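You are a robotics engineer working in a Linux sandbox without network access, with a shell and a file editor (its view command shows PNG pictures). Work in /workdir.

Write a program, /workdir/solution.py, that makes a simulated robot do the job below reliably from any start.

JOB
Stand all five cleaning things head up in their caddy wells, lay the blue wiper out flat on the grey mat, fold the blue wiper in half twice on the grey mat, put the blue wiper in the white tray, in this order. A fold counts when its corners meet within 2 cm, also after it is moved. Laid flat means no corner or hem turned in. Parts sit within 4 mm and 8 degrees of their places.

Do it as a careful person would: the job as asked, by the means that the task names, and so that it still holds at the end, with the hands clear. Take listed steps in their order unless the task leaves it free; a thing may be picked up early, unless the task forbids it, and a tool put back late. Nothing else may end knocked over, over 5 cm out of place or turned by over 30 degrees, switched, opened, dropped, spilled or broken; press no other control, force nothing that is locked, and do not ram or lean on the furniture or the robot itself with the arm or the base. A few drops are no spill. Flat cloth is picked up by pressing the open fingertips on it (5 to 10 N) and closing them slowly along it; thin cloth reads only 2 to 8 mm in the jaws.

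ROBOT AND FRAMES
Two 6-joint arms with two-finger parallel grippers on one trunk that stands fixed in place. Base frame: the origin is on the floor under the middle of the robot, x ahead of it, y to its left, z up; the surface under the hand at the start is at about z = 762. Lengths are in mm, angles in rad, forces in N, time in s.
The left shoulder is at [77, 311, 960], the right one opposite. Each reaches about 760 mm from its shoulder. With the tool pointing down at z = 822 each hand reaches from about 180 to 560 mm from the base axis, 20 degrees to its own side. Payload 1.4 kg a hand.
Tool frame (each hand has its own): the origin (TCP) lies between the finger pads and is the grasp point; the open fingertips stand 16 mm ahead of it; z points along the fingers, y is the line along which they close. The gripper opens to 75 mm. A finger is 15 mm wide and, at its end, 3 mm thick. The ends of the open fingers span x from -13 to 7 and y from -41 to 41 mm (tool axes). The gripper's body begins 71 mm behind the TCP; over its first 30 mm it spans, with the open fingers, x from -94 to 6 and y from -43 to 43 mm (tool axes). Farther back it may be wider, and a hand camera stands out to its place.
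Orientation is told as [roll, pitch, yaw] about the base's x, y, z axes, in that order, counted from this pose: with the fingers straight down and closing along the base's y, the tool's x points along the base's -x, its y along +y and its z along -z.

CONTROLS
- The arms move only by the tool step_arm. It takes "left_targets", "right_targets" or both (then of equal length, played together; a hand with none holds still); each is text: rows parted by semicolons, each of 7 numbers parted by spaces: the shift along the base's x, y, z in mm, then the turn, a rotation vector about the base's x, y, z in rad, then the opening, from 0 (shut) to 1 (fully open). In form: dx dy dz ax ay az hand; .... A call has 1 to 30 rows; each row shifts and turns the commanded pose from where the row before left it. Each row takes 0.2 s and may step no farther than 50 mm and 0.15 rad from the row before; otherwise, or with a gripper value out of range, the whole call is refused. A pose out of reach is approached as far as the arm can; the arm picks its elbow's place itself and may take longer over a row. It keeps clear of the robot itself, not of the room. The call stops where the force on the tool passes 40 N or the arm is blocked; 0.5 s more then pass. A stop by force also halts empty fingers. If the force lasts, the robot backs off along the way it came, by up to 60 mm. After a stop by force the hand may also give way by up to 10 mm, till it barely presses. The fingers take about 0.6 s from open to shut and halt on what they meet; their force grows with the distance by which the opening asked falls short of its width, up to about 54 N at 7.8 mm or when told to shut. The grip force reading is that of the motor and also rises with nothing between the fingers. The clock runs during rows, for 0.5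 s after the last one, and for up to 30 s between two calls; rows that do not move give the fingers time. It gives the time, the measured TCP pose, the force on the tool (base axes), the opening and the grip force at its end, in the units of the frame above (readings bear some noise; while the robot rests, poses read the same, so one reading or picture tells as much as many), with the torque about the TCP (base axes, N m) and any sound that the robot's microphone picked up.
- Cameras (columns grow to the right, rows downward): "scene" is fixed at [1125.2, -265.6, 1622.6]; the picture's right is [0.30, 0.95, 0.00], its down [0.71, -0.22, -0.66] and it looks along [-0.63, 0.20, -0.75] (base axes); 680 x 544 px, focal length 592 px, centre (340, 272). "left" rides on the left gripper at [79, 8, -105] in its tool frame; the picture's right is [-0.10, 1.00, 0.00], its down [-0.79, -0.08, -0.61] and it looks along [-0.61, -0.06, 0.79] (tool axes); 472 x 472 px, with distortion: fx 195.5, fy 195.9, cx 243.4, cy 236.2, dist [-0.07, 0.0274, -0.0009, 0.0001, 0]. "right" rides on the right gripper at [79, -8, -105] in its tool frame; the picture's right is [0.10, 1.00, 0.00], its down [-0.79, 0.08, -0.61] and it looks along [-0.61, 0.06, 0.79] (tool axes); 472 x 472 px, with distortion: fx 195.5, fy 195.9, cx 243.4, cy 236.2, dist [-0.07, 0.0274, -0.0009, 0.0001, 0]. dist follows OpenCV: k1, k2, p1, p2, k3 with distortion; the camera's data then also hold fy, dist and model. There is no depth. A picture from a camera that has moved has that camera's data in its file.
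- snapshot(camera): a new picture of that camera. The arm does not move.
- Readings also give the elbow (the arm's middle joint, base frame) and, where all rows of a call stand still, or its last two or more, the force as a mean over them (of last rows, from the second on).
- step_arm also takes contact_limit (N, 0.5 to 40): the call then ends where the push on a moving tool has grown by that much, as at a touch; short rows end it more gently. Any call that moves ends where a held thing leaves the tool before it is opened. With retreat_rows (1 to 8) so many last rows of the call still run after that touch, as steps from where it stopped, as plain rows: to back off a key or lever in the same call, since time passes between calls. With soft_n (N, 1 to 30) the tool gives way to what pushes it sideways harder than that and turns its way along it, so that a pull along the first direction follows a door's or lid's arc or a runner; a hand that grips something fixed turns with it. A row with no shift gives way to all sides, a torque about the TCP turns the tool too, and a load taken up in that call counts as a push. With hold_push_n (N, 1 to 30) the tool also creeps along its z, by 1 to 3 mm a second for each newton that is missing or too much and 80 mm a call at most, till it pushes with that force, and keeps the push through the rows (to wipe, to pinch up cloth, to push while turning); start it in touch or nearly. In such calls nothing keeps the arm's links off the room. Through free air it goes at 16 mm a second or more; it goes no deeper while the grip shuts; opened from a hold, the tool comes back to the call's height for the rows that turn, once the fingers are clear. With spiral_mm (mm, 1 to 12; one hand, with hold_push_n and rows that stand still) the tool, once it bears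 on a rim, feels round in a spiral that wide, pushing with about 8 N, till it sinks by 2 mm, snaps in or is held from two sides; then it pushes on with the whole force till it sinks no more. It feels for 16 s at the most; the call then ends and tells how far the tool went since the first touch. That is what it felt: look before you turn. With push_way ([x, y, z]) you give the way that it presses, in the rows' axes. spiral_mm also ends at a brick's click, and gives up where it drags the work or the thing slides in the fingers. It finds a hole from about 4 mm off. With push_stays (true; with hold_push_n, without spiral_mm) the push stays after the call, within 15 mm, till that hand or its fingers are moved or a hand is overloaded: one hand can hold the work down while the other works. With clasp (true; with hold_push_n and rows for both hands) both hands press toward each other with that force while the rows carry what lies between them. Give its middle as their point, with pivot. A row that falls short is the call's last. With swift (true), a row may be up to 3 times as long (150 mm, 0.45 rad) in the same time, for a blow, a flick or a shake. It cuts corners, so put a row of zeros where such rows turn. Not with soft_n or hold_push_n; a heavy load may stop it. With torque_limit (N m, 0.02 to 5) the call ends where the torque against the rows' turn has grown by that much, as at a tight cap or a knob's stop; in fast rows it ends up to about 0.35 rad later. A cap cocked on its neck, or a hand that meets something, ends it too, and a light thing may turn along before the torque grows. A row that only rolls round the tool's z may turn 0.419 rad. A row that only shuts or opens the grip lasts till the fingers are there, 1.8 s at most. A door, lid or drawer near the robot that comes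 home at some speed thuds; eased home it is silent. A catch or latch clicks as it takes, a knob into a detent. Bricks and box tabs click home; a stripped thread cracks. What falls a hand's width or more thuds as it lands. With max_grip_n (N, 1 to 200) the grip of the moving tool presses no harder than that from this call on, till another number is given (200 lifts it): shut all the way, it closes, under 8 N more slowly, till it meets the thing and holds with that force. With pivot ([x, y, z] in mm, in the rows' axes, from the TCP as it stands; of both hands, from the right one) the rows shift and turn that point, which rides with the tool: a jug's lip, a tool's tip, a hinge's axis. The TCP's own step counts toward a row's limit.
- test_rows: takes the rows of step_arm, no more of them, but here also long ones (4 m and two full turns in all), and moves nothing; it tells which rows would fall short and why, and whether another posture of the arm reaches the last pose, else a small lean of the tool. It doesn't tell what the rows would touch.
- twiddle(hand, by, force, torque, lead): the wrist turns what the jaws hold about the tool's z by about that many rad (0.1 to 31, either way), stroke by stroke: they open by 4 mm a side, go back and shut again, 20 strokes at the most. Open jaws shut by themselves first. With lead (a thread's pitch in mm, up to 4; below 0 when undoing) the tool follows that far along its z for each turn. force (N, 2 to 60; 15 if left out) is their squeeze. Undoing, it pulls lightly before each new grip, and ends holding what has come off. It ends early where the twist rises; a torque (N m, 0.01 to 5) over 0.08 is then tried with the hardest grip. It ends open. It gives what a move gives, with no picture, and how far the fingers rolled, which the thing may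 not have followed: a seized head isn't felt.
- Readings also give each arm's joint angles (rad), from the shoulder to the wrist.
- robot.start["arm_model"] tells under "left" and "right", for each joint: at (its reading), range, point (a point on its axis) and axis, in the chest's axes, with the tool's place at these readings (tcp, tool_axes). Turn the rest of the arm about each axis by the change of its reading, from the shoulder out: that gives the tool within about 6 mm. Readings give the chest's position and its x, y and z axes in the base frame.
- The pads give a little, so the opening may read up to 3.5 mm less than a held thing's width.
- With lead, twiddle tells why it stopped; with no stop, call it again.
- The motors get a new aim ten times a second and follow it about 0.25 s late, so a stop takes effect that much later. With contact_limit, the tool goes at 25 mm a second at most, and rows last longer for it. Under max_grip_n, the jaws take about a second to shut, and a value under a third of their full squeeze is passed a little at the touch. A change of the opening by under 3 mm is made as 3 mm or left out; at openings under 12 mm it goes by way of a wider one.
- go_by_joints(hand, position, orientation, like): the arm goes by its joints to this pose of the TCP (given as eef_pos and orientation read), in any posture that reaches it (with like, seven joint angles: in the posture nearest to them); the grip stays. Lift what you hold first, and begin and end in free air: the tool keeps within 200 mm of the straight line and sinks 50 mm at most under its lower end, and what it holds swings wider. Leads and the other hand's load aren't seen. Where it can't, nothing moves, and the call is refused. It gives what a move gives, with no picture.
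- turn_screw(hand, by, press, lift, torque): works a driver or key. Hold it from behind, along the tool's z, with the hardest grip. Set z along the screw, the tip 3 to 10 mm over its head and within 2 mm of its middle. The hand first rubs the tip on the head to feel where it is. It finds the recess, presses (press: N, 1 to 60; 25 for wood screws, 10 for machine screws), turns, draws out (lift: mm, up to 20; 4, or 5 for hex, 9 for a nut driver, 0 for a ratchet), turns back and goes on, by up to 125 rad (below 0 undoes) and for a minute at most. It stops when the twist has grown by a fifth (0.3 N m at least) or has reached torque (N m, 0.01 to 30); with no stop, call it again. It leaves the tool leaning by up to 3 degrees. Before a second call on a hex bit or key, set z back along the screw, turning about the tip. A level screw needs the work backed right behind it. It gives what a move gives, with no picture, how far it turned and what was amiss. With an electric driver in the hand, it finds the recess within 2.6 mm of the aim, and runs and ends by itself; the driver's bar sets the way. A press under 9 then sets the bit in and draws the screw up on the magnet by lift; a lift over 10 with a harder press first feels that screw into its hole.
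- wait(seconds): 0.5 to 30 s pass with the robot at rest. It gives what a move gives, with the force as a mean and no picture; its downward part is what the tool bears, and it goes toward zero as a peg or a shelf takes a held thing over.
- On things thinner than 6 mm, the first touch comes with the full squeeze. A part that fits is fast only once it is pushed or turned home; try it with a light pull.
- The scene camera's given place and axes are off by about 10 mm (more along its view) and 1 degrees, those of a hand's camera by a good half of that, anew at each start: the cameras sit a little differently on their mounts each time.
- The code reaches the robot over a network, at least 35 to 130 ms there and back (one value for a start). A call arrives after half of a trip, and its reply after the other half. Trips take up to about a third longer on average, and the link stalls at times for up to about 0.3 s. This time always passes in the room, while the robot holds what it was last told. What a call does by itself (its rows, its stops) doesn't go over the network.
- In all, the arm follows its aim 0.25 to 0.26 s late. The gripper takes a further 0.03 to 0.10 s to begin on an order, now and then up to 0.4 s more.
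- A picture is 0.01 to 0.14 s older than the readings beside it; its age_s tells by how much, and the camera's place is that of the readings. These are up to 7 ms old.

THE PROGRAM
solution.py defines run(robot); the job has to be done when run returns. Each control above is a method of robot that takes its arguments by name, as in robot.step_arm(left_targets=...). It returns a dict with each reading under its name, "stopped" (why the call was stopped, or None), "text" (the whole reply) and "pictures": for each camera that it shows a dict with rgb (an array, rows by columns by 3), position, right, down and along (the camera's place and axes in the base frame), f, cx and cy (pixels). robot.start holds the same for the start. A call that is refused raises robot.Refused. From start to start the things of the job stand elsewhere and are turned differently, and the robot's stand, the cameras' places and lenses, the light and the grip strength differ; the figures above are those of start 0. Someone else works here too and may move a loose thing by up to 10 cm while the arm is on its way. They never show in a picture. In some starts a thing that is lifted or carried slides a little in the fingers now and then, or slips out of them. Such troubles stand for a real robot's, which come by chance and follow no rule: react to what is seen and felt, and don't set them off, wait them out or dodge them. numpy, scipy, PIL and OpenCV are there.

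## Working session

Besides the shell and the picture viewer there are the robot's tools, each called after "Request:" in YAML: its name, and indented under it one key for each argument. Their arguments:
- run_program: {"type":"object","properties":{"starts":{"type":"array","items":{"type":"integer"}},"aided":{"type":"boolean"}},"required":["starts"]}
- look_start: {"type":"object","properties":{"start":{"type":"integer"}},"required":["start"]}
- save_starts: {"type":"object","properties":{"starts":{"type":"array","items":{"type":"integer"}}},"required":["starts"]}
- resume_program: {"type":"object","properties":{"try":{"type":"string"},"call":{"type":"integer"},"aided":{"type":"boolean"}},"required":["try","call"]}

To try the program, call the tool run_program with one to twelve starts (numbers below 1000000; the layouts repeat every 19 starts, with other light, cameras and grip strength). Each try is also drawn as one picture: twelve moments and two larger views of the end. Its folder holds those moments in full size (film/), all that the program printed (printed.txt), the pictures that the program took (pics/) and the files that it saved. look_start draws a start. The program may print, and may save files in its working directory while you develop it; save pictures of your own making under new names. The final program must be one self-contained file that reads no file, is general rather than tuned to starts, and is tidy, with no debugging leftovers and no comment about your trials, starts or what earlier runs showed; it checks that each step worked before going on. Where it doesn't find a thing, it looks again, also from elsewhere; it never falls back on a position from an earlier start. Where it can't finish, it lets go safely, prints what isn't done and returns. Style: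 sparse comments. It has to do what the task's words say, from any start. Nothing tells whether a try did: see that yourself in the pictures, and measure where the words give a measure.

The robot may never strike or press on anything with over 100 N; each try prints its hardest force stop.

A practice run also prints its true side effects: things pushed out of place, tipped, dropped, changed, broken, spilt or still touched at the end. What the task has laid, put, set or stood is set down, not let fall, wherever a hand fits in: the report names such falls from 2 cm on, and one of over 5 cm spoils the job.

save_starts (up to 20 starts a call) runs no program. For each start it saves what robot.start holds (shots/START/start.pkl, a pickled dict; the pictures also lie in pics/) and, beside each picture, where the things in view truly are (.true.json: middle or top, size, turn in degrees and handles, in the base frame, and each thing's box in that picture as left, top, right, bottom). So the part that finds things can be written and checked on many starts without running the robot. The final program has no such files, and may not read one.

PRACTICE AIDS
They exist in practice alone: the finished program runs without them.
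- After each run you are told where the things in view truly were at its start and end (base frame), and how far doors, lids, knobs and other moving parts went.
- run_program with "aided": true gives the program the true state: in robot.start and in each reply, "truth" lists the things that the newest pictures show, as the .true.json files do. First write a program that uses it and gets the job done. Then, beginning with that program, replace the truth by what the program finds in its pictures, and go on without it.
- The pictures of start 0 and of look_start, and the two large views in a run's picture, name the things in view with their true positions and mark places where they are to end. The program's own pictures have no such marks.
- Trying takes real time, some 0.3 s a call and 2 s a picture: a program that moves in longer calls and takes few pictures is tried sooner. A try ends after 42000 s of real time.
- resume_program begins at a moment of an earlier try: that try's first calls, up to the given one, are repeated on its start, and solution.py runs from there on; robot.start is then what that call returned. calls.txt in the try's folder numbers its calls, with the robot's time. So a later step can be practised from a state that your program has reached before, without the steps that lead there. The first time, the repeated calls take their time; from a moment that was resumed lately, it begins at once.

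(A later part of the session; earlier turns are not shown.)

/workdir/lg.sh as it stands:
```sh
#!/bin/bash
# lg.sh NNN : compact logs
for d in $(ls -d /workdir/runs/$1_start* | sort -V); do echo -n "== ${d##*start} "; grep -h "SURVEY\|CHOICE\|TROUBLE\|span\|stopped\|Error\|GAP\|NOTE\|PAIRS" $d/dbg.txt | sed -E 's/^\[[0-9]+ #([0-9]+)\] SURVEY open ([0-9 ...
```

```bash
cd /workdir; cat lg2.sh; for s in 58 66 68; do echo "== $s"; sed -n '/SEATS/,$p' runs/107_start$s/dbg.txt | cut -c1-220; done
```

```text
#!/bin/bash
./lg.sh $1 | sed -E 's/tip \[[^]]*\] miss ([0-9]+) \[\[[^s]*section[^c]*caught ([0-9.]+) \[\[[^a-z]*/c\2 /g; s/ (r|l) reach [^|]*//g; s/\. +/ /g' | cut -c1-${2:-900}
== 58
[440 #241] SEATS dis [1, 1, 7] t1 tub [1, 0, 6] t1 pen [2, 1, 6] t1 bru [1, 1, 6] t1 bot [0, 0, 5] t1
[443 #243] SURVEY open 0.23 area 0.30 misfit [167.  24.  12.  17.  28.   6.] quad [127. 194. 164. 189.] D [115. 137. 100.  34. 165. 171.] z [ 1. 11. -0. -0.] top 826.0
[443 #243] CHOICE drag [3] [7.]
[449 #245] register right found 51 share 0.87 [ 0.1 -0.2  0.   0.   0.1 -0.1]
[449 #245] refined [array([ 1.8, -3.3,  0. ])]
[453 #247] pressed right [1.7 0.8 3.5] [-1.2  0.8 14.7]
[455 #248] stopped stopped in row 2 (right hand): the held thing left the tool; the commanded pose is now the measured one []
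[464 #252] lifted right GAP 2.0
[488 #265] NOTE tip [  16.    6. -291.] miss 12 [[31, -43, 100], [-4, -3, -15], [-46, 33, 65], [29, -47, 266]]
[488 #265] NOTE section [70. 54. 24.] [-7. -8.] 100 -1.0
[500 #272] NOTE caught 2.0 [[51, -73, 52], [21, -31, -67], [-16, 23, 14], [50, -63, 215]]
[510 #278] span 279 [ 1.7 -3.   0.3] [0.1 2.6 1. ]
[531 #288] SURVEY open 0.38 area 0.40 misfit [188.  46.  11.  29.  78.   5.] quad [301. 106. 370. 189.] D [188. 172. 175. 109. 344. 281.] z [ 2.  2.  2. -0.] top 796.0
[531 #288] NOTE hems [4.9, 5.6, 8.6]
[531 #288] CHOICE drag [1] [2.]
[538 #290] register right found 72 share 1.00 [ 0.9  0.4 -0.1 -0.1 -0.2 -0.1]
[538 #290] refined [array([-1.6,  0.9,  0. ])]
[542 #293] pressed right [-2.7  1.4  3.1] [ 0.2  0.1 12. ]
[547 #297] lifted right GAP 2.0
[571 #310] NOTE tip [  21.   24. -325.] miss 2 [[18, -11, 142], [2, -53, 279], [-44, -35, 58], [0, 3, -8]]
[571 #310] NOTE section [ 24. 106.  62.] [-10.   8.] 100 -1.8
[582 #316] NOTE caught 1.8 [[19, -51, 90], [2, -96, 227], [-55, -85, 7], [6, -54, -57]]
[592 #322] span 320 [ 2.  -3.1  1.8] [-1.1  2.9  0.3]
[615 #332] SURVEY open 0.52 area 0.54 misfit [144.  71.   1. 107.  66.  14.] quad [338. 190. 361. 150.] D [181. 130. 281. 278. 371. 167.] z [2. 4. 2. 5.] top 786.0
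[615 #332] NOTE hems [2.2, 2.4, 5.5]
[615 #332] CHOICE hem [1 2] [3. 2.]
[622 #335] register right found 45 share 0.68 [-1.2  0.1  0.3  0.1 -0.1  0. ]
[622 #336] register left found 79 share 0.91 [-0.1 -0.1  0.1 -0.1  0.1  0. ]
[622 #336] refined [array([2.5, 1.2, 0. ]), array([-0.8, -0.5,  0. ])]
[629 #340] pressed right [1.1 0.5 1.5] [-2.4 -2.2 14.3]
[629 #340] pressed left [-2.5  1.   2. ] [0.3 0.9 9.4]
[633 #344] lifted right GAP 0.0
[633 #345] lifted left GAP 2.6
[636 #348] register right found 46 share 0.72 [-1.3  0.5 -0.1  0.1  0.1  0. ]
[636 #348] refined [array([-6.4, -6.9,  0. ])]
[640 #352] pressed right [ 1.9 -0.2  1.9] [-0.7 -1.7 17. ]
[644 #356] lifted right GAP 0.0
[647 #359] register right found 50 share 0.73 [-1.4  0.3  0.1  0.1 -0.   0.1]
[647 #359] refined [array([-6.5, -5.8,  0. ])]
[651 #362] pressed right [-0.2 -0.3  1.6] [-1.1 -0.2 17.5]
[655 #366] lifted right GAP 0.0
[655 #366] TROUBLE the fingers don't get hold of the blue wiper r reach 0.80 0/1 j3 beam 84 room 84 alcohol dispenser apart 80
[666 #372] SURVEY open 0.51 area 0.53 misfit [190.  23.  41.   8.  21.  11.] quad [380. 250. 252. 104.] D [207. 100. 265. 268. 377. 168.] z [2. 3. 2. 5.] top 787.0
[666 #372] CHOICE drag [3] [2.]
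[672 #374] register right found 72 share 1.00 [ 0.2  0.1  0.  -0.  -0.1 -0.1]
[672 #374] refined [array([0.3, 2.9, 0. ])]
[677 #378] pressed right [0.2 0.5 2.3] [-1.3  0.1 11.9]
[686 #382] lifted right GAP 2.2
[710 #395] NOTE tip [ -45.   -5. -312.] miss 12 [[4, 42, 44], [6, -3, -13], [75, -5, 136], [88, -3, 275]]
[710 #395] NOTE section [68. 80. 60.] [ 20. -15.] 70 -2.7
[717 #401] NOTE caught 2.0 [[6, 41, -8], [-7, -25, -63], [21, -6, 83], [50, 3, 223]]
[726 #406] span 284 [ 0.6 -3.4  0.2] [ 0.6  1.9 -0.2]
[748 #416] SURVEY open 0.37 area 0.39 misfit [213.  33.  26.   1.  72.   9.] quad [276.  81. 349. 189.] D [ 90. 163. 279. 160. 306. 152.] z [11.  5.  5.  2.] top 791.0
[748 #416] CHOICE drag [1] [2.]
[754 #418] register right found 74 share 1.00 [ 0.3 -0.1 -0.3 -0.1 -0.  -0.1]
[754 #418] refined [array([-0.8,  0.1,  0. ])]
[758 #421] pressed right [-2.2 -0.   2.7] [-0.5  0.7 12.7]
[764 #425] lifted right GAP 2.4
[788 #438] NOTE tip [  -8.   16. -269.] miss 4 [[13, -27, 284], [53, -35, 233], [48, 58, 98], [36, 23, 2]]
[788 #438] NOTE section [84. 66. 76.] [ 9. -4.] 80 0.3
[799 #445] NOTE caught 2.2 [[24, -15, 234], [67, -20, 183], [52, 76, 51], [37, 42, -48]]
[810 #451] span 244 [-1.7 -2.2 -1. ] [2.  4.5 1.5]
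[832 #461] SURVEY open 0.43 area 0.45 misfit [116.  17.   9.  25.   3.  34.] quad [231. 178. 239. 206.] D [ 17. 178. 280. 185. 294. 160.] z [5. 2. 3. 6.] top 787.0
[832 #461] NOTE hems [5.1, 7.7, 9.4]
[832 #461] CHOICE drag [3] [3.]
[838 #463] register right found 58 share 0.91 [ 0.1  0.2  0.1  0.  -0.  -0. ]
[838 #463] refined [array([-0.7, -5.3,  0. ])]
[843 #467] pressed right [0.  1.8 2.9] [-1.3 -0.4 10.9]
[848 #471] lifted right GAP 2.2
[870 #483] NOTE tip [  -8.   21. -299.] miss 4 [[11, -4, 50], [0, -1, -7], [40, -56, 124], [46, -45, 261]]
[870 #483] NOTE section [ 98.  50. 102.] [-20.  18.] 100 0.0
[881 #490] NOTE caught 1.8 [[71, -25, 2], [66, -15, -54], [87, -73, 74], [96, -61, 211]]
[892 #496] span 304 [ 2.  -2.5  1.1] [ 0.2  1.6 -0.6]
[914 #506] SURVEY open 0.56 area 0.59 misfit [185.   9.  15.   2.   4.   2.] quad [332. 242. 286. 109.] D [127. 164. 252. 291. 356. 171.] z [ 4.  2.  2. -0.] top 789.0
[914 #506] NOTE hems [0.4, 6.6, 9.5]
[914 #506] CHOICE hem [2 1] [2. 1.]
[921 #509] register right found 71 share 0.90 [-0.2 -0.7  0.1  0.   0.  -0. ]
[921 #510] register left found 95 share 1.00 [-0.4 -0.5  0.7 -0.1 -0.  -0.2]
[921 #510] refined [array([-0.5, -0.8,  0. ]), array([ 2. , -0.8,  0. ])]
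[926 #514] pressed right [ 1.7 -1.   1.9] [-2.4  0.9 11.1]
[926 #514] pressed left [1.6 1.4 0.9] [-3.3  3.1 10.3]
[932 #518] lifted right GAP 2.0
[932 #519] lifted left GAP 1.8
[938 #524] span 220 [-0.1 -2.4  1.1] [-0.1  3.6 -0.2]
[961 #536] SURVEY open 0.93 area 0.95 misfit [23.  7.  8.  4.  1.  2.] quad [285. 290. 293. 271.] D [267. 401. 290. 293. 406. 292.] z [2. 2. 2. 6.] top 777.0
[964 #538] register right found 80 share 1.00 [-0.4 -0.3 -0.3 -0.   0.1 -0. ]
[969 #540] register left found 93 share 0.97 [11.3  6.7 -4.   0.1  0.6  0.9]
[971 #542] register left found 83 share 0.85 [-0.  -0.3 -0.1  0.1 -0.  -0.1]
[974 #544] register right found 125 share 0.87 [-1.2 -0.4  0.  -0.2  0.1 -0.2]
[974 #544] NOTE flaws 27 4 [8. 4. 1. 2.] [5. 7. 1. 1.] true [ 7.  6.  4. 11.]
[974 #544] NOTE hems [0.6, 0.8]
[974 #544] CHOICE hem [0 3] [2. 2.]
[977 #547] register right found 109 share 0.99 [-0.6 -0.  -0.2 -0.   0.  -0. ]
[977 #548] register left found 131 share 1.00 [-1.7  0.4 -0.5  0.2  0.1 -0.3]
[977 #548] refined [array([ 0. , -0.4,  0. ]), array([-1.2,  1.3,  0. ])]
[982 #552] pressed right [ 1.8 -0.2  2.1] [-1.1  0.8 13.8]
[982 #552] pressed left [-1.5 -1.   1.5] [-0.9  2.  11.3]
[986 #556] lifted right GAP 1.8
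[986 #557] lifted left GAP 1.8
[993 #561] span 217 [ 2.1 -4.4  2.4] [1.1 1.9 1.6]
[1013 #572] SURVEY open 0.98 area 0.98 misfit [6. 4. 2. 5. 3. 1.] quad [291. 288. 288. 292.] D [291. 407. 296. 288. 415. 288.] z [2. 2. 7. 4.] top 770.0
[1013 #572] TROUBLE SETBACK the blue wiper could not be laid flat l reach 0.16 13/14 j3 beam 86 room 86 alcohol dispenser apart 308
[1013 #572] TROUBLE END the blue wiper could not be laid flat l reach 0.16 13/14 j3 beam 86 room 86 alcohol dispenser apart 308
[1013 #572] NOTE END 4
== 66
[317 #187] SEATS dis [-1, 1, 6] t0 tub [0, 0, 6] t0 pen [0, 0, 6] t0 bru [-1, 2, 6] t0 bot [0, 1, 6] t0
[321 #189] SURVEY open 0.32 area 0.41 misfit [151.  33.  30.  29.   9.  39.] quad [180. 226. 143. 247.] D [117. 131. 126.  82. 224. 198.] z [ 5. -0. 42. -0.] top 819.0
[321 #189] CHOICE drag [3] [7.]
[327 #191] register right found 96 share 0.87 [ 1.1 -2.2  0.1  0.1  0.1 -0.3]
[327 #191] refined [array([-5.7, -7.7,  0. ])]
[331 #193] pressed right [-1.2  0.3  0.3] [-1.3 -0.2  9.4]
[341 #197] lifted right GAP 2.3
[365 #210] NOTE tip [ -61.   46. -312.] miss 11 [[73, -101, 138], [5, -2, -12], [63, -31, 54], [68, -73, 268]]
[365 #210] NOTE section [ 20. 108.  70.] [ 14. -16.] 100 -1.9
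[378 #217] NOTE caught 1.7 [[54, -138, 98], [-8, -13, -58], [31, -45, 6], [42, -88, 221]]
[386 #222] span 302 [-0.6 -0.9  0.3] [0.9 2.  0.5]
[409 #232] SURVEY open 0.58 area 0.66 misfit [173.  32.  47.   3.  11.   6.] quad [337. 309. 299. 121.] D [224.  98. 182. 296. 352. 236.] z [ 6.  2.  2. 13.] top 800.0
[409 #232] NOTE hems [0.7, 1.9, 6.3]
[409 #232] CHOICE hem [2 1] [2. 3.]
[416 #235] register right found 95 share 1.00 [-0.1 -0.2 -0.2 -0.1  0.1  0. ]
[416 #236] register left found 89 share 0.88 [-0.6 -0.4 -0.1 -0.   0.   0.1]
[416 #236] refined [array([-0.5, -1.2,  0. ]), array([-1.4,  0.9,  0. ])]
[421 #239] pressed right [-2.2  0.2  2.9] [1.9 1.8 8. ]
[421 #239] pressed left [ 0.2 -0.1  2.9] [ 0.  -1.  11.3]
[426 #243] lifted right GAP 2.0
[426 #244] lifted left GAP 2.0
[432 #248] span 218 [-0.7 -2.3 -1.5] [2.3 3.5 2.5]
[453 #259] SURVEY open 0.97 area 0.97 misfit [10.  6.  9.  2.  2.  1.] quad [284. 285. 292. 290.] D [293. 411. 293. 293. 410. 283.] z [3. 2. 5. 2.] top 771.0
[457 #261] register left found 81 share 0.96 [-0.3  0.2  0.2  0.   0.  -0. ]
[461 #263] register right found 88 share 0.95 [-0.4  0.1 -0.5  0.1  0.1 -0. ]
[463 #265] register left found 80 share 0.85 [-0.1  0.3 -0.2  0.1  0.1  0. ]
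[466 #267] register right found 134 share 0.92 [-0.5  0.1 -0.4 -0.1  0.2  0. ]
[466 #267] NOTE flaws 10 5 [9. 2. 2. 1.] [8. 2. 4. 1.] true [11.  7.  2.  4.]
[479 #274] ironed [5.  5.6 2.5] [2.4 1.4 4.1]
[486 #277] SURVEY open 0.97 area 0.97 misfit [10.  6. 10.  1.  2.  1.] quad [284. 285. 292. 291.] D [293. 411. 292. 293. 409. 282.] z [3. 2. 5. 2.] top 771.0
[489 #279] register left found 82 share 1.00 [-0.2 -0.  -0.1  0.1  0.  -0.1]
[493 #281] register right found 91 share 0.98 [ 0.2 -0.2  0.3  0.  -0.1  0. ]
[496 #283] register left found 89 share 0.86 [-0.2  0.4 -0.3  0.1  0.1  0.1]
[498 #285] register right found 133 share 0.91 [-0.5  0.2 -0.   0.   0.1 -0.2]
[498 #285] NOTE flaws 11 5 [10.  1.  2.  1.] [9. 2. 4. 1.] true [12.  7.  2.  4.]
[505 #288] register right found 86 share 1.00 [ 0.3  0.9  0.   0.2 -0.   0. ]
[505 #289] register left found 143 share 1.00 [ 0.9  1.7  1.   0.  -0.2  0.3]
[505 #289] refined [array([-0.1,  1.2,  0. ]), array([0.2, 0. , 0. ])]
[510 #292] pressed right [ 0.  -1.8  1.7] [0.7 0.1 9.7]
[510 #292] pressed left [ 0.6 -2.1  1.4] [0.  0.5 9.4]
[515 #296] lifted right GAP 1.8
[515 #297] lifted left GAP 1.8
[520 #300] span 263 [ 3.  -3.3  0.8] [1.7 2.4 0.9]
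[538 #308] SURVEY open 0.68 area 0.67 misfit [98. 12.  5.  2.  2.  4.] quad [296. 196. 280. 202.] D [117. 307. 289. 287. 313. 112.] z [ 2.  3.  4. -0.] top 771.0
[541 #310] register left found 76 share 0.94 [-0.1  0.2  0.7 -0.  -0.1  0. ]
[545 #312] register right found 56 share 0.70 [ 0.4 -0.9  0.3  0.  -0.1 -0.2]
[545 #312] NOTE turned 1 4
[545 #312] NOTE turned 2 2
[551 #315] SURVEY open 0.68 area 0.67 misfit [98. 11.  2.  1.  2.  4.] quad [297. 196. 279. 202.] D [117. 307. 289. 287. 313. 112.] z [ 2.  3.  4. -0.] top 771.0
[551 #315] NOTE hems [2.0, 8.9]
[551 #315] CHOICE hem [3 0] [7. 4.]
[559 #318] register right found 66 share 0.76 [-0.1 -0.  -0.2 -0.   0.   0. ]
[559 #319] register left found 78 share 0.88 [ 0.1 -0.5  0.5 -0.1 -0.1 -0.1]
[559 #319] refined [array([-0.4, -2.2,  0. ]), array([0. , 3.1, 0. ])]
[566 #323] pressed right [3.  4.2 3.1] [-1.4 -1.1  9.7]
[566 #323] pressed left [ 2.8 -0.3  1.8] [ 0.1 -0.4 10.1]
[571 #327] lifted right GAP 1.6
[571 #328] lifted left GAP 1.6
[578 #333] span 208 [-0.7 -2.6 -0.4] [1.1 4.  0.8]
[599 #344] SURVEY open 0.97 area 0.98 misfit [23. 10.  3. 18.  4.  8.] quad [294. 271. 291. 301.] D [297. 411. 268. 295. 368. 247.] z [2. 5. 2. 2.] top 778.0
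[603 #346] register left found 82 share 1.00 [-0.1  0.8  0.5 -0.  -0.   0.2]
[608 #348] register right found 90 share 1.00 [ 0.  -0.9  0.1 -0.1 -0.  -0.1]
[610 #350] register right found 131 share 0.92 [ 0.4 -0.8 -0.4 -0.1  0.1 -0. ]
[612 #352] register left found 104 share 0.88 [-0.6 -0.3 -0.4  0.1  0.2  0. ]
[612 #352] NOTE flaws 18 4 [ 3. 18.  4.  8.] [ 2. 19.  3.  6.] true [ 6. 39.  3.  7.]
[623 #359] ironed [-3.3  4.8  3.4] [-2.9  0.4  4.1]
[628 #362] SURVEY open 0.97 area 0.97 misfit [22. 11.  3. 19.  3.  8.] quad [295. 272. 289. 301.] D [297. 411. 266. 295. 366. 247.] z [2. 5. 2. 2.] top 778.0
[632 #364] register left found 82 share 1.00 [-0.2  0.2  0.1  0.   0.  -0. ]
[636 #366] register right found 90 share 1.00 [-0.3  0.3 -0.4 -0.   0.1 -0. ]
[638 #368] register right found 132 share 0.92 [-0.2  0.1 -0.3  0.   0.1  0. ]
[641 #370] register left found 111 share 0.85 [-0.3 -0.  -0.1  0.   0.1  0.1]
[641 #370] NOTE flaws 17 3 [ 3. 19.  3.  8.] [ 2. 20.  4.  7.] true [ 4. 40.  3.  7.]
[648 #373] register right found 86 share 1.00 [ 0.3  0.6 -0.   0.1 -0.   0.1]
[648 #374] register left found 143 share 0.98 [ 0.5  1.1  1.2  0.  -0.1  0.2]
[648 #374] refined [array([-0.3,  0. ,  0. ]), array([ 0.2, -0.7,  0. ])]
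[653 #377] pressed right [-0.9 -1.7  1. ] [-2.  -0.6  9.4]
[653 #377] pressed left [-0.3 -2.6  1.7] [-0.9  0.4 10.6]
[659 #381] lifted right GAP 1.8
[659 #382] lifted left GAP 1.8
[663 #385] span 263 [ 1.3 -2.6  0.4] [1.2 1.9 0.2]
[681 #393] SURVEY open 0.69 area 0.70 misfit [92.  5.  1.  1.  3.  3.] quad [297. 202. 287. 203.] D [117. 317. 266. 291. 299. 150.] z [3. 2. 2. 3.] top 772.0
[685 #395] register left found 78 share 0.95 [-0.1 -0.3  0.3 -0.1 -0.  -0.1]
[688 #397] register right found 58 share 0.71 [ 0.   0.6  0.1  0.1 -0.   0.1]
[688 #397] NOTE turned 1 2
[688 #397] NOTE turned 2 4
[695 #400] SURVEY open 0.69 area 0.70 misfit [92.  5.  1.  1.  3.  4.] quad [297. 202. 288. 204.] D [117. 317. 266. 291. 299. 150.] z [3. 2. 2. 3.] top 772.0
[695 #400] NOTE hems [0.7, 9.1]
[695 #400] CHOICE hem [2 1] [6. 1.]
[702 #403] register right found 70 share 0.77 [-0.1  0.  -0.1  0.   0.  -0. ]
[702 #404] register left found 82 share 0.90 [-0.2 -0.5 -0.2 -0.1  0.1 -0.1]
[702 #404] refined [array([ 2.4, -6.1,  0. ]), array([4.4, 0.2, 0. ])]
[702 #404] TROUBLE the hands can't get at the blue wiper l reach 0.20 12/13 j3 beam 175 room 140 alcohol dispenser apart 75
[710 #407] SURVEY open 0.69 area 0.70 misfit [92.  4.  1.  2.  3.  4.] quad [297. 202. 288. 203.] D [117. 317. 266. 291. 299. 150.] z [3. 2. 2. 3.] top 772.0
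[710 #407] NOTE hems [0.8, 9.1]
[710 #407] CHOICE hem [2 1] [7. 0.]
[717 #410] register right found 68 share 0.76 [-0.1 -0.2 -0.1 -0.   0.  -0.1]
[717 #411] register left found 80 share 0.88 [-0.1 -0.3  0.2 -0.1 -0.  -0.1]
[717 #411] refined [array([ 1.3, -7.5,  0. ]), array([5.8, 0.4, 0. ])]
[717 #411] TROUBLE the hands can't get at the blue wiper l reach 0.20 12/13 j3 beam 177 room 140 alcohol dispenser apart 73
[725 #414] SURVEY open 0.69 area 0.70 misfit [92.  5.  2.  2.  3.  3.] quad [296. 202. 289. 202.] D [117. 317. 266. 291. 299. 150.] z [3. 2. 2. 3.] top 772.0
[725 #414] CHOICE drag [1] [0.]
[730 #416] register right found 74 share 0.72 [ 0.4  0.3  0.2  0.  -0.1 -0. ]
[730 #416] refined [array([  2. , -29.4,   0. ])]
[732 #418] register right found 99 share 1.00 [ 0.   0.2  0.2  0.  -0.  -0. ]
[732 #418] refined [array([-0.9, 22.6,  0. ])]
[738 #422] pressed right [0.2 0.8 2.2] [-2.9 -3.2  9.1]
[744 #426] lifted right GAP 8.1
[766 #438] NOTE tip [  -2.   37. -316.] miss 11 [[37, -10, 132], [30, -75, 274], [-19, -31, 41], [23, -16, -5]]
[766 #438] NOTE section [ 54. 128.  52.] [-16.  -1.] 100 -1.5
[778 #445] NOTE caught 1.8 [[49, -40, 85], [47, -102, 228], [17, -80, -3], [32, -41, -50]]
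[787 #450] span 301 [ 3.2 -3.4  1.7] [1.3 2.  1.1]
[810 #460] SURVEY open 0.57 area 0.61 misfit [174.  20.   9.  18.   9.  22.] quad [364. 245. 267. 120.] D [195. 175. 273. 293. 351. 106.] z [ 9.  2.  2. 20.] top 786.0
[810 #460] NOTE hems [4.0, 6.8, 10.9]
[810 #460] CHOICE drag [3] [19.]
[816 #462] register right found 78 share 1.00 [ 0.   0.4  0.5  0.1 -0.  -0. ]
[816 #462] refined [array([6.8, 5.8, 0. ])]
[820 #464] pressed right [0.3 3.  2.3] [ 0.4  2.3 10.3]
[826 #468] lifted right GAP 2.1
[849 #481] NOTE tip [ -50.   29. -312.] miss 1 [[56, -37, 36], [7, -1, -5], [82, -65, 167], [76, -30, 262]]
[849 #481] NOTE section [90. 96. 86.] [  6. -28.] 100 -2.7
[858 #488] NOTE caught 1.6 [[22, -30, -11], [8, -9, -53], [48, -56, 121], [42, -16, 215]]
[867 #494] span 305 [ 1.8 -2.5  1.3] [2.7 3.4 2.2]
[891 #504] SURVEY open 0.65 area 0.74 misfit [184.  53. 114.   5.   6.   4.] quad [401. 382. 292. 110.] D [290. 132. 212. 207. 329. 141.] z [ 2.  4.  5. 10.] top 790.0
[891 #504] NOTE hems [1.0, 3.7, 7.3]
[891 #504] CHOICE hem [0 1] [11.  1.]
[898 #507] register right found 100 share 1.00 [ 0.   0.1  0.  -0.  -0.   0. ]
[898 #508] register left found 91 share 0.92 [ 0.1 -0.3  0.  -0.1 -0.   0. ]
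[898 #508] refined [array([3.6, 4.7, 0. ]), array([-1.5,  0.8,  0. ])]
[903 #511] pressed right [0.3 1.5 2.4] [1.2 2.  9. ]
[903 #511] pressed left [-0.1  1.5  2.1] [ 0.5 -0.4 12.6]
[908 #515] lifted right GAP 1.7
[908 #516] lifted left GAP 2.0
[915 #521] span 218 [-1.5 -2.8 -0.7] [2.1 3.7 1.2]
[937 #533] SURVEY open 0.97 area 0.97 misfit [ 9. 10. 17.  1.  6.  1.] quad [288. 285. 291. 289.] D [288. 409. 263. 295. 372. 261.] z [2. 3. 2. 2.] top 772.0
[937 #533] TROUBLE SETBACK the blue wiper could not be laid flat l reach 0.24 12/13 j3 beam 162 room 54 alcohol dispenser apart 505
[937 #533] TROUBLE END the blue wiper could not be laid flat l reach 0.24 12/13 j3 beam 162 room 54 alcohol dispenser apart 505
[937 #533] NOTE END 4
== 68
[369 #219] SEATS dis [0, 0, 6] t0 tub [1, 0, 6] t0 pen [0, 2, 6] t0 bru [0, 1, 6] t0 bot [1, 1, 6] t0
[372 #221] SURVEY open 0.27 area 0.30 misfit [171.  19.  24.  14.  13.  33.] quad [217. 152. 123. 171.] D [133. 137. 116.  25. 172. 158.] z [-0. 15. 19.  1.] top 823.0
[372 #221] CHOICE drag [3] [30.]
[380 #223] register right found 104 share 0.97 [-0.2 -0.5 -0.4  0.1 -0.  -0. ]
[380 #223] refined [array([5. , 5.5, 0. ])]
[383 #225] pressed right [ 0.7 -0.9  2.3] [-2.4 -0.6 14.3]
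[388 #229] lifted right GAP 2.0
[412 #242] NOTE tip [ -33.  -43. -295.] miss 4 [[9, 62, 120], [1, -9, -9], [71, 44, 54], [67, 11, 274]]
[412 #242] NOTE section [108.  76. 100.] [17. 13.] 100 0.1
[428 #248] NOTE caught 1.6 [[52, 33, 75], [36, -15, -57], [80, 42, 5], [81, 0, 225]]
[440 #256] span 322 [ 0.6 -2.1  1.1] [ 0.3  2.6 -0.8]
[464 #266] SURVEY open 0.67 area 0.69 misfit [88. 49.  5.  2.  8. 62.] quad [285. 233. 298. 206.] D [177. 164. 175. 293. 351. 185.] z [4. 2. 2. 2.] top 796.0
[464 #266] NOTE hems [0.6, 3.0, 6.9]
[464 #266] CHOICE hem [2 1] [1. 3.]
[471 #269] register right found 81 share 1.00 [-0.1 -0.5  0.5 -0.   0.  -0.1]
[471 #270] register left found 84 share 1.00 [ 0.5 -0.6 -0.  -0.1 -0.2  0.1]
[471 #270] refined [array([-0.4,  0.3,  0. ]), array([-0.3,  0.5,  0. ])]
[477 #274] pressed right [2.6 1.2 1.7] [-1.6  0.5  8.1]
[477 #274] pressed left [0.  1.4 2.7] [-2.2  1.5 11.1]
[481 #278] lifted right GAP 1.6
[481 #279] lifted left GAP 2.0
[488 #283] span 219 [ 1.4 -2.7  1.1] [0.3 3.5 1.3]
[508 #294] SURVEY open 0.9 area 0.92 misfit [35. 26.  6.  1.  2.  6.] quad [259. 295. 282. 280.] D [263. 398. 292. 293. 409. 294.] z [2. 2. 2. 5.] top 789.0
[508 #294] NOTE hems [0.6, 1.3]
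[508 #294] CHOICE hem [2 1] [3. 1.]
[517 #297] register right found 81 share 1.00 [ 0.1  0.2 -0.   0.  -0.  -0. ]
[517 #298] register left found 88 share 0.98 [ 1.4  2.6  3.  -0.1 -0.5  0.5]
[517 #298] refined [array([-0. ,  1.6,  0. ]), array([-0. , -2.3,  0. ])]
[523 #302] pressed right [-1.  -1.   2.1] [-1.  -0.6  6.5]
[523 #302] pressed left [ 2.6 -0.1  5.7] [-1.4  1.2  9.2]
[527 #306] lifted right GAP 2.0
[527 #307] lifted left GAP 1.6
[534 #311] span 221 [ 0.9 -3.5  1.7] [0.7 2.2 1.3]
[555 #322] SURVEY open 0.95 area 0.95 misfit [21. 14.  4.  1.  1.  4.] quad [285. 288. 273. 286.] D [283. 409. 293. 289. 409. 291.] z [2. 3. 2. 5.] top 784.0
[559 #324] register left found 92 share 0.97 [ 0.   2.   0.7 -0.  -0.1  0.3]
[563 #326] register right found 78 share 0.98 [ 0.1  0.3  0.   0.  -0.   0. ]
[565 #328] register left found 96 share 0.99 [-0.4  0.4 -0.4  0.2  0.2 -0.1]
[567 #330] register right found 105 share 1.00 [-0.4 -0.4 -0.4 -0.   0.2 -0.2]
[567 #330] NOTE flaws 39 25 [4. 1. 1. 4.] [5. 2. 5. 4.] true [ 6.  6. 37.  3.]
[567 #330] NOTE hems [0.8, 0.9]
[567 #330] CHOICE hem [2 1] [6. 4.]
[572 #333] register right found 81 share 1.00 [ 0.2  0.8 -0.2  0.1 -0.   0.1]
[572 #334] register left found 92 share 1.00 [ 0.7  1.   1.4 -0.2 -0.2  0.4]
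[572 #334] refined [array([0. , 0.4, 0. ]), array([-0.4, -1.4,  0. ])]
[578 #338] pressed right [1.6 0.4 2.7] [3.3 2.3 9. ]
[578 #338] pressed left [1.6 1.9 7.7] [ 0.9 -1.4  9.4]
[582 #342] lifted right GAP 1.6
[582 #343] lifted left GAP 1.8
[589 #347] span 219 [ 1.  -2.8  0.5] [4.1 3.1 3. ]
[610 #358] SURVEY open 0.93 area 0.94 misfit [26. 19.  5.  1.  1.  2.] quad [287. 292. 268. 283.] D [276. 410. 292. 289. 402. 292.] z [2. 4. 2. 5.] top 785.0
[610 #358] NOTE hems [0.8, 0.8]
[610 #358] CHOICE hem [2 1] [2. 4.]
[617 #361] register right found 80 share 1.00 [-0.  -0.4  0.2 -0.  -0.  -0.1]
[617 #362] register left found 92 share 1.00 [-0.7 -1.  -1.6 -0.   0.2 -0.1]
[617 #362] refined [array([ 3.9, -0.9,  0. ]), array([1.8, 2.2, 0. ])]
[623 #366] pressed right [-0.  -1.8  2.6] [2.8 1.7 9.4]
[623 #366] pressed left [1.5 0.  4.9] [-1.8  0.   9.6]
[628 #370] lifted right GAP 1.8
[628 #371] lifted left GAP 1.8
[635 #375] span 220 [ 0.6 -3.3  0.5] [ 1.4  2.5 -0.3]
[655 #386] SURVEY open 0.93 area 0.95 misfit [25. 19.  5.  4.  3.  2.] quad [290. 294. 269. 281.] D [277. 411. 293. 287. 402. 293.] z [2. 5. 2. 4.] top 784.0
[655 #386] CHOICE drag [0] [3.]
[663 #388] register right found 81 share 1.00 [ 1.7  0.6  0.1 -0.  -0.2 -0.1]
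[663 #388] refined [array([-1.4,  0.7,  0. ])]
[667 #391] pressed right [-2.3 -1.8  1.9] [-0.3 -0.5  8.6]
[677 #395] lifted right GAP 2.0
[703 #408] NOTE tip [  35.   55. -321.] miss 10 [[1, -26, 306], [-55, -75, 43], [1, 4, -12], [-2, -26, 142]]
[703 #408] NOTE section [100.  48. 106.] [-48. -13.] 100 0.1
[710 #414] NOTE caught 1.8 [[77, -10, 256], [30, -63, -5], [76, 2, -64], [75, -10, 93]]
[720 #419] span 298 [ 3.3 -4.   1.6] [1.3 1.4 0.6]
[743 #429] SURVEY open 0.61 area 0.62 misfit [162.  19.  37.   2.   5.   2.] quad [348. 229. 286. 132.] D [281. 372. 158.  92. 208. 294.] z [1. 2. 2. 4.] top 784.0
[743 #429] NOTE hems [0.8, 6.5, 10.6]
[743 #429] CHOICE hem [3 2] [1. 4.]
[750 #432] register right found 82 share 1.00 [ 0.  -0.5  0.4  0.  -0.1 -0.1]
[750 #433] register left found 88 share 1.00 [-0.6 -0.6 -0.6  0.1  0.1 -0.2]
[750 #433] refined [array([ 0.3, -1.3,  0. ]), array([-0.3,  1.2,  0. ])]
[755 #436] pressed right [ 0.9 -0.7  1.6] [0.8 0.3 9.1]
[755 #436] pressed left [ 0.8 -0.2  3.7] [0.7 0.9 8.7]
[759 #440] lifted right GAP 2.0
[759 #441] lifted left GAP 1.8
[765 #445] span 220 [-2.3 -2.8 -2. ] [1.6 3.8 0.6]
[786 #456] SURVEY open 0.94 area 0.97 misfit [12. 14.  4.  0.  5. 25.] quad [282. 290. 294. 288.] D [267. 417. 292. 257. 363. 293.] z [2. 2. 2. 2.] top 779.0
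[790 #458] register right found 81 share 1.00 [ 0.1  0.1  0.1  0.1 -0.  -0.1]
[794 #460] register left found 90 share 1.00 [-0.3  5.2  0.5 -0.2  0.   0.9]
[796 #462] register left found 96 share 1.00 [-0.   0.1 -0.3  0.1  0.1  0. ]
[798 #464] register right found 103 share 1.00 [-0.4 -0.6 -0.2 -0.1  0.1 -0.2]
[798 #464] NOTE flaws 12 25 [ 4.  0.  5. 25.] [ 4.  1.  4. 33.] true [ 3.  3.  3. 36.]
[810 #472] ironed [ 11.7 -10.4   5.3] [ 1.1 -0.4  6.2]
[815 #475] SURVEY open 0.93 area 0.95 misfit [15.  5.  6.  1.  5. 17.] quad [280. 293. 295. 279.] D [269. 417. 292. 260. 367. 293.] z [2. 2. 2. 2.] top 775.0
[819 #477] register right found 81 share 1.00 [ 0.3 -0.3  0.3 -0.  -0.1 -0.1]
[822 #479] register left found 92 share 1.00 [ 0.4  2.6  0.9  0.1 -0.2  0.4]
[824 #481] register left found 94 share 1.00 [-0.1  0.1 -0.1  0.1  0.1 -0.1]
[827 #483] register right found 104 share 1.00 [-0.5 -0.6 -0.2 -0.1  0.1 -0.1]
[827 #483] NOTE flaws 17 14 [ 6.  1.  5. 17.] [ 6.  1.  4. 24.] true [ 5.  3.  3. 25.]
[834 #486] register right found 76 share 1.00 [ 0.5  0.6 -0.2  0.1 -0.   0.1]
[834 #487] register left found 145 share 0.90 [-0.3  0.3 -0.2 -0.   0.1 -0.2]
[834 #487] refined [array([ 0.1, -1.8,  0. ]), array([0.1, 2.1, 0. ])]
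[840 #491] pressed right [ 1.3 -2.   1.2] [0.8 0.9 7.4]
[840 #491] pressed left [ 0.1 -1.1  3.8] [-0.4  0.4  8.1]
[844 #495] lifted right GAP 1.8
[844 #496] lifted left GAP 2.0
[849 #499] span 266 [ 3.2 -4.3  0.6] [-0.5  4.4  0.5]
[868 #508] SURVEY open 0.7 area 0.69 misfit [92.  5.  3.  3. 16.  4.] quad [293. 205. 287. 202.] D [281. 321. 115. 113. 290. 287.] z [ 2. 11.  2.  3.] top 780.0
[872 #510] register right found 72 share 1.00 [ 0.3  0.2  0.4  0.1 -0.1 -0. ]
[875 #512] register left found 93 share 0.97 [ 0.3  1.   0.4 -0.  -0.1  0.3]
[875 #512] NOTE turned 1 3
[875 #512] NOTE turned 2 12
[888 #520] ironed [ -4.9 -10.1   6.3] [-2.8 -0.5  5.9]
[893 #523] SURVEY open 0.69 area 0.69 misfit [92.  5.  3.  3. 12.  4.] quad [293. 205. 286. 202.] D [282. 321. 115. 114. 292. 287.] z [2. 8. 2. 3.] top 777.0
[893 #523] NOTE hems [2.5, 8.6]
[893 #523] CHOICE hem [0 1] [ 1. 17.]
[900 #526] register right found 82 share 1.00 [-0.5  0.2 -0.2  0.   0.1  0.1]
[900 #527] register left found 86 share 0.98 [-0.4  0.1 -0.4  0.   0.1  0.1]
[900 #527] refined [array([-0.1,  0.9,  0. ]), array([  4.8, -18.7,   0. ])]
[906 #530] pressed right [ 0.2 -0.7  1.8] [0.5 0.9 9.1]
[906 #530] pressed left [ 1.8 -0.8  5. ] [ 0.1  0.7 10.3]
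[910 #534] lifted right GAP 1.8
[910 #535] lifted left GAP 1.6
[917 #540] span 206 [ 2.  -5.1  1.5] [1.7 5.8 2.8]
[938 #551] SURVEY open 0.97 area 0.99 misfit [10.  4.  5.  3.  8.  2.] quad [295. 295. 291. 284.] D [284. 412. 295. 276. 400. 293.] z [2. 2. 6. 3.] top 772.0
[938 #551] TROUBLE SETBACK the blue wiper could not be laid flat r reach 0.24 13/14 j3 beam 162 room 58 tray apart 496
[938 #551] TROUBLE END the blue wiper could not be laid flat r reach 0.24 13/14 j3 beam 162 room 58 tray apart 496
[938 #551] NOTE END 4
```

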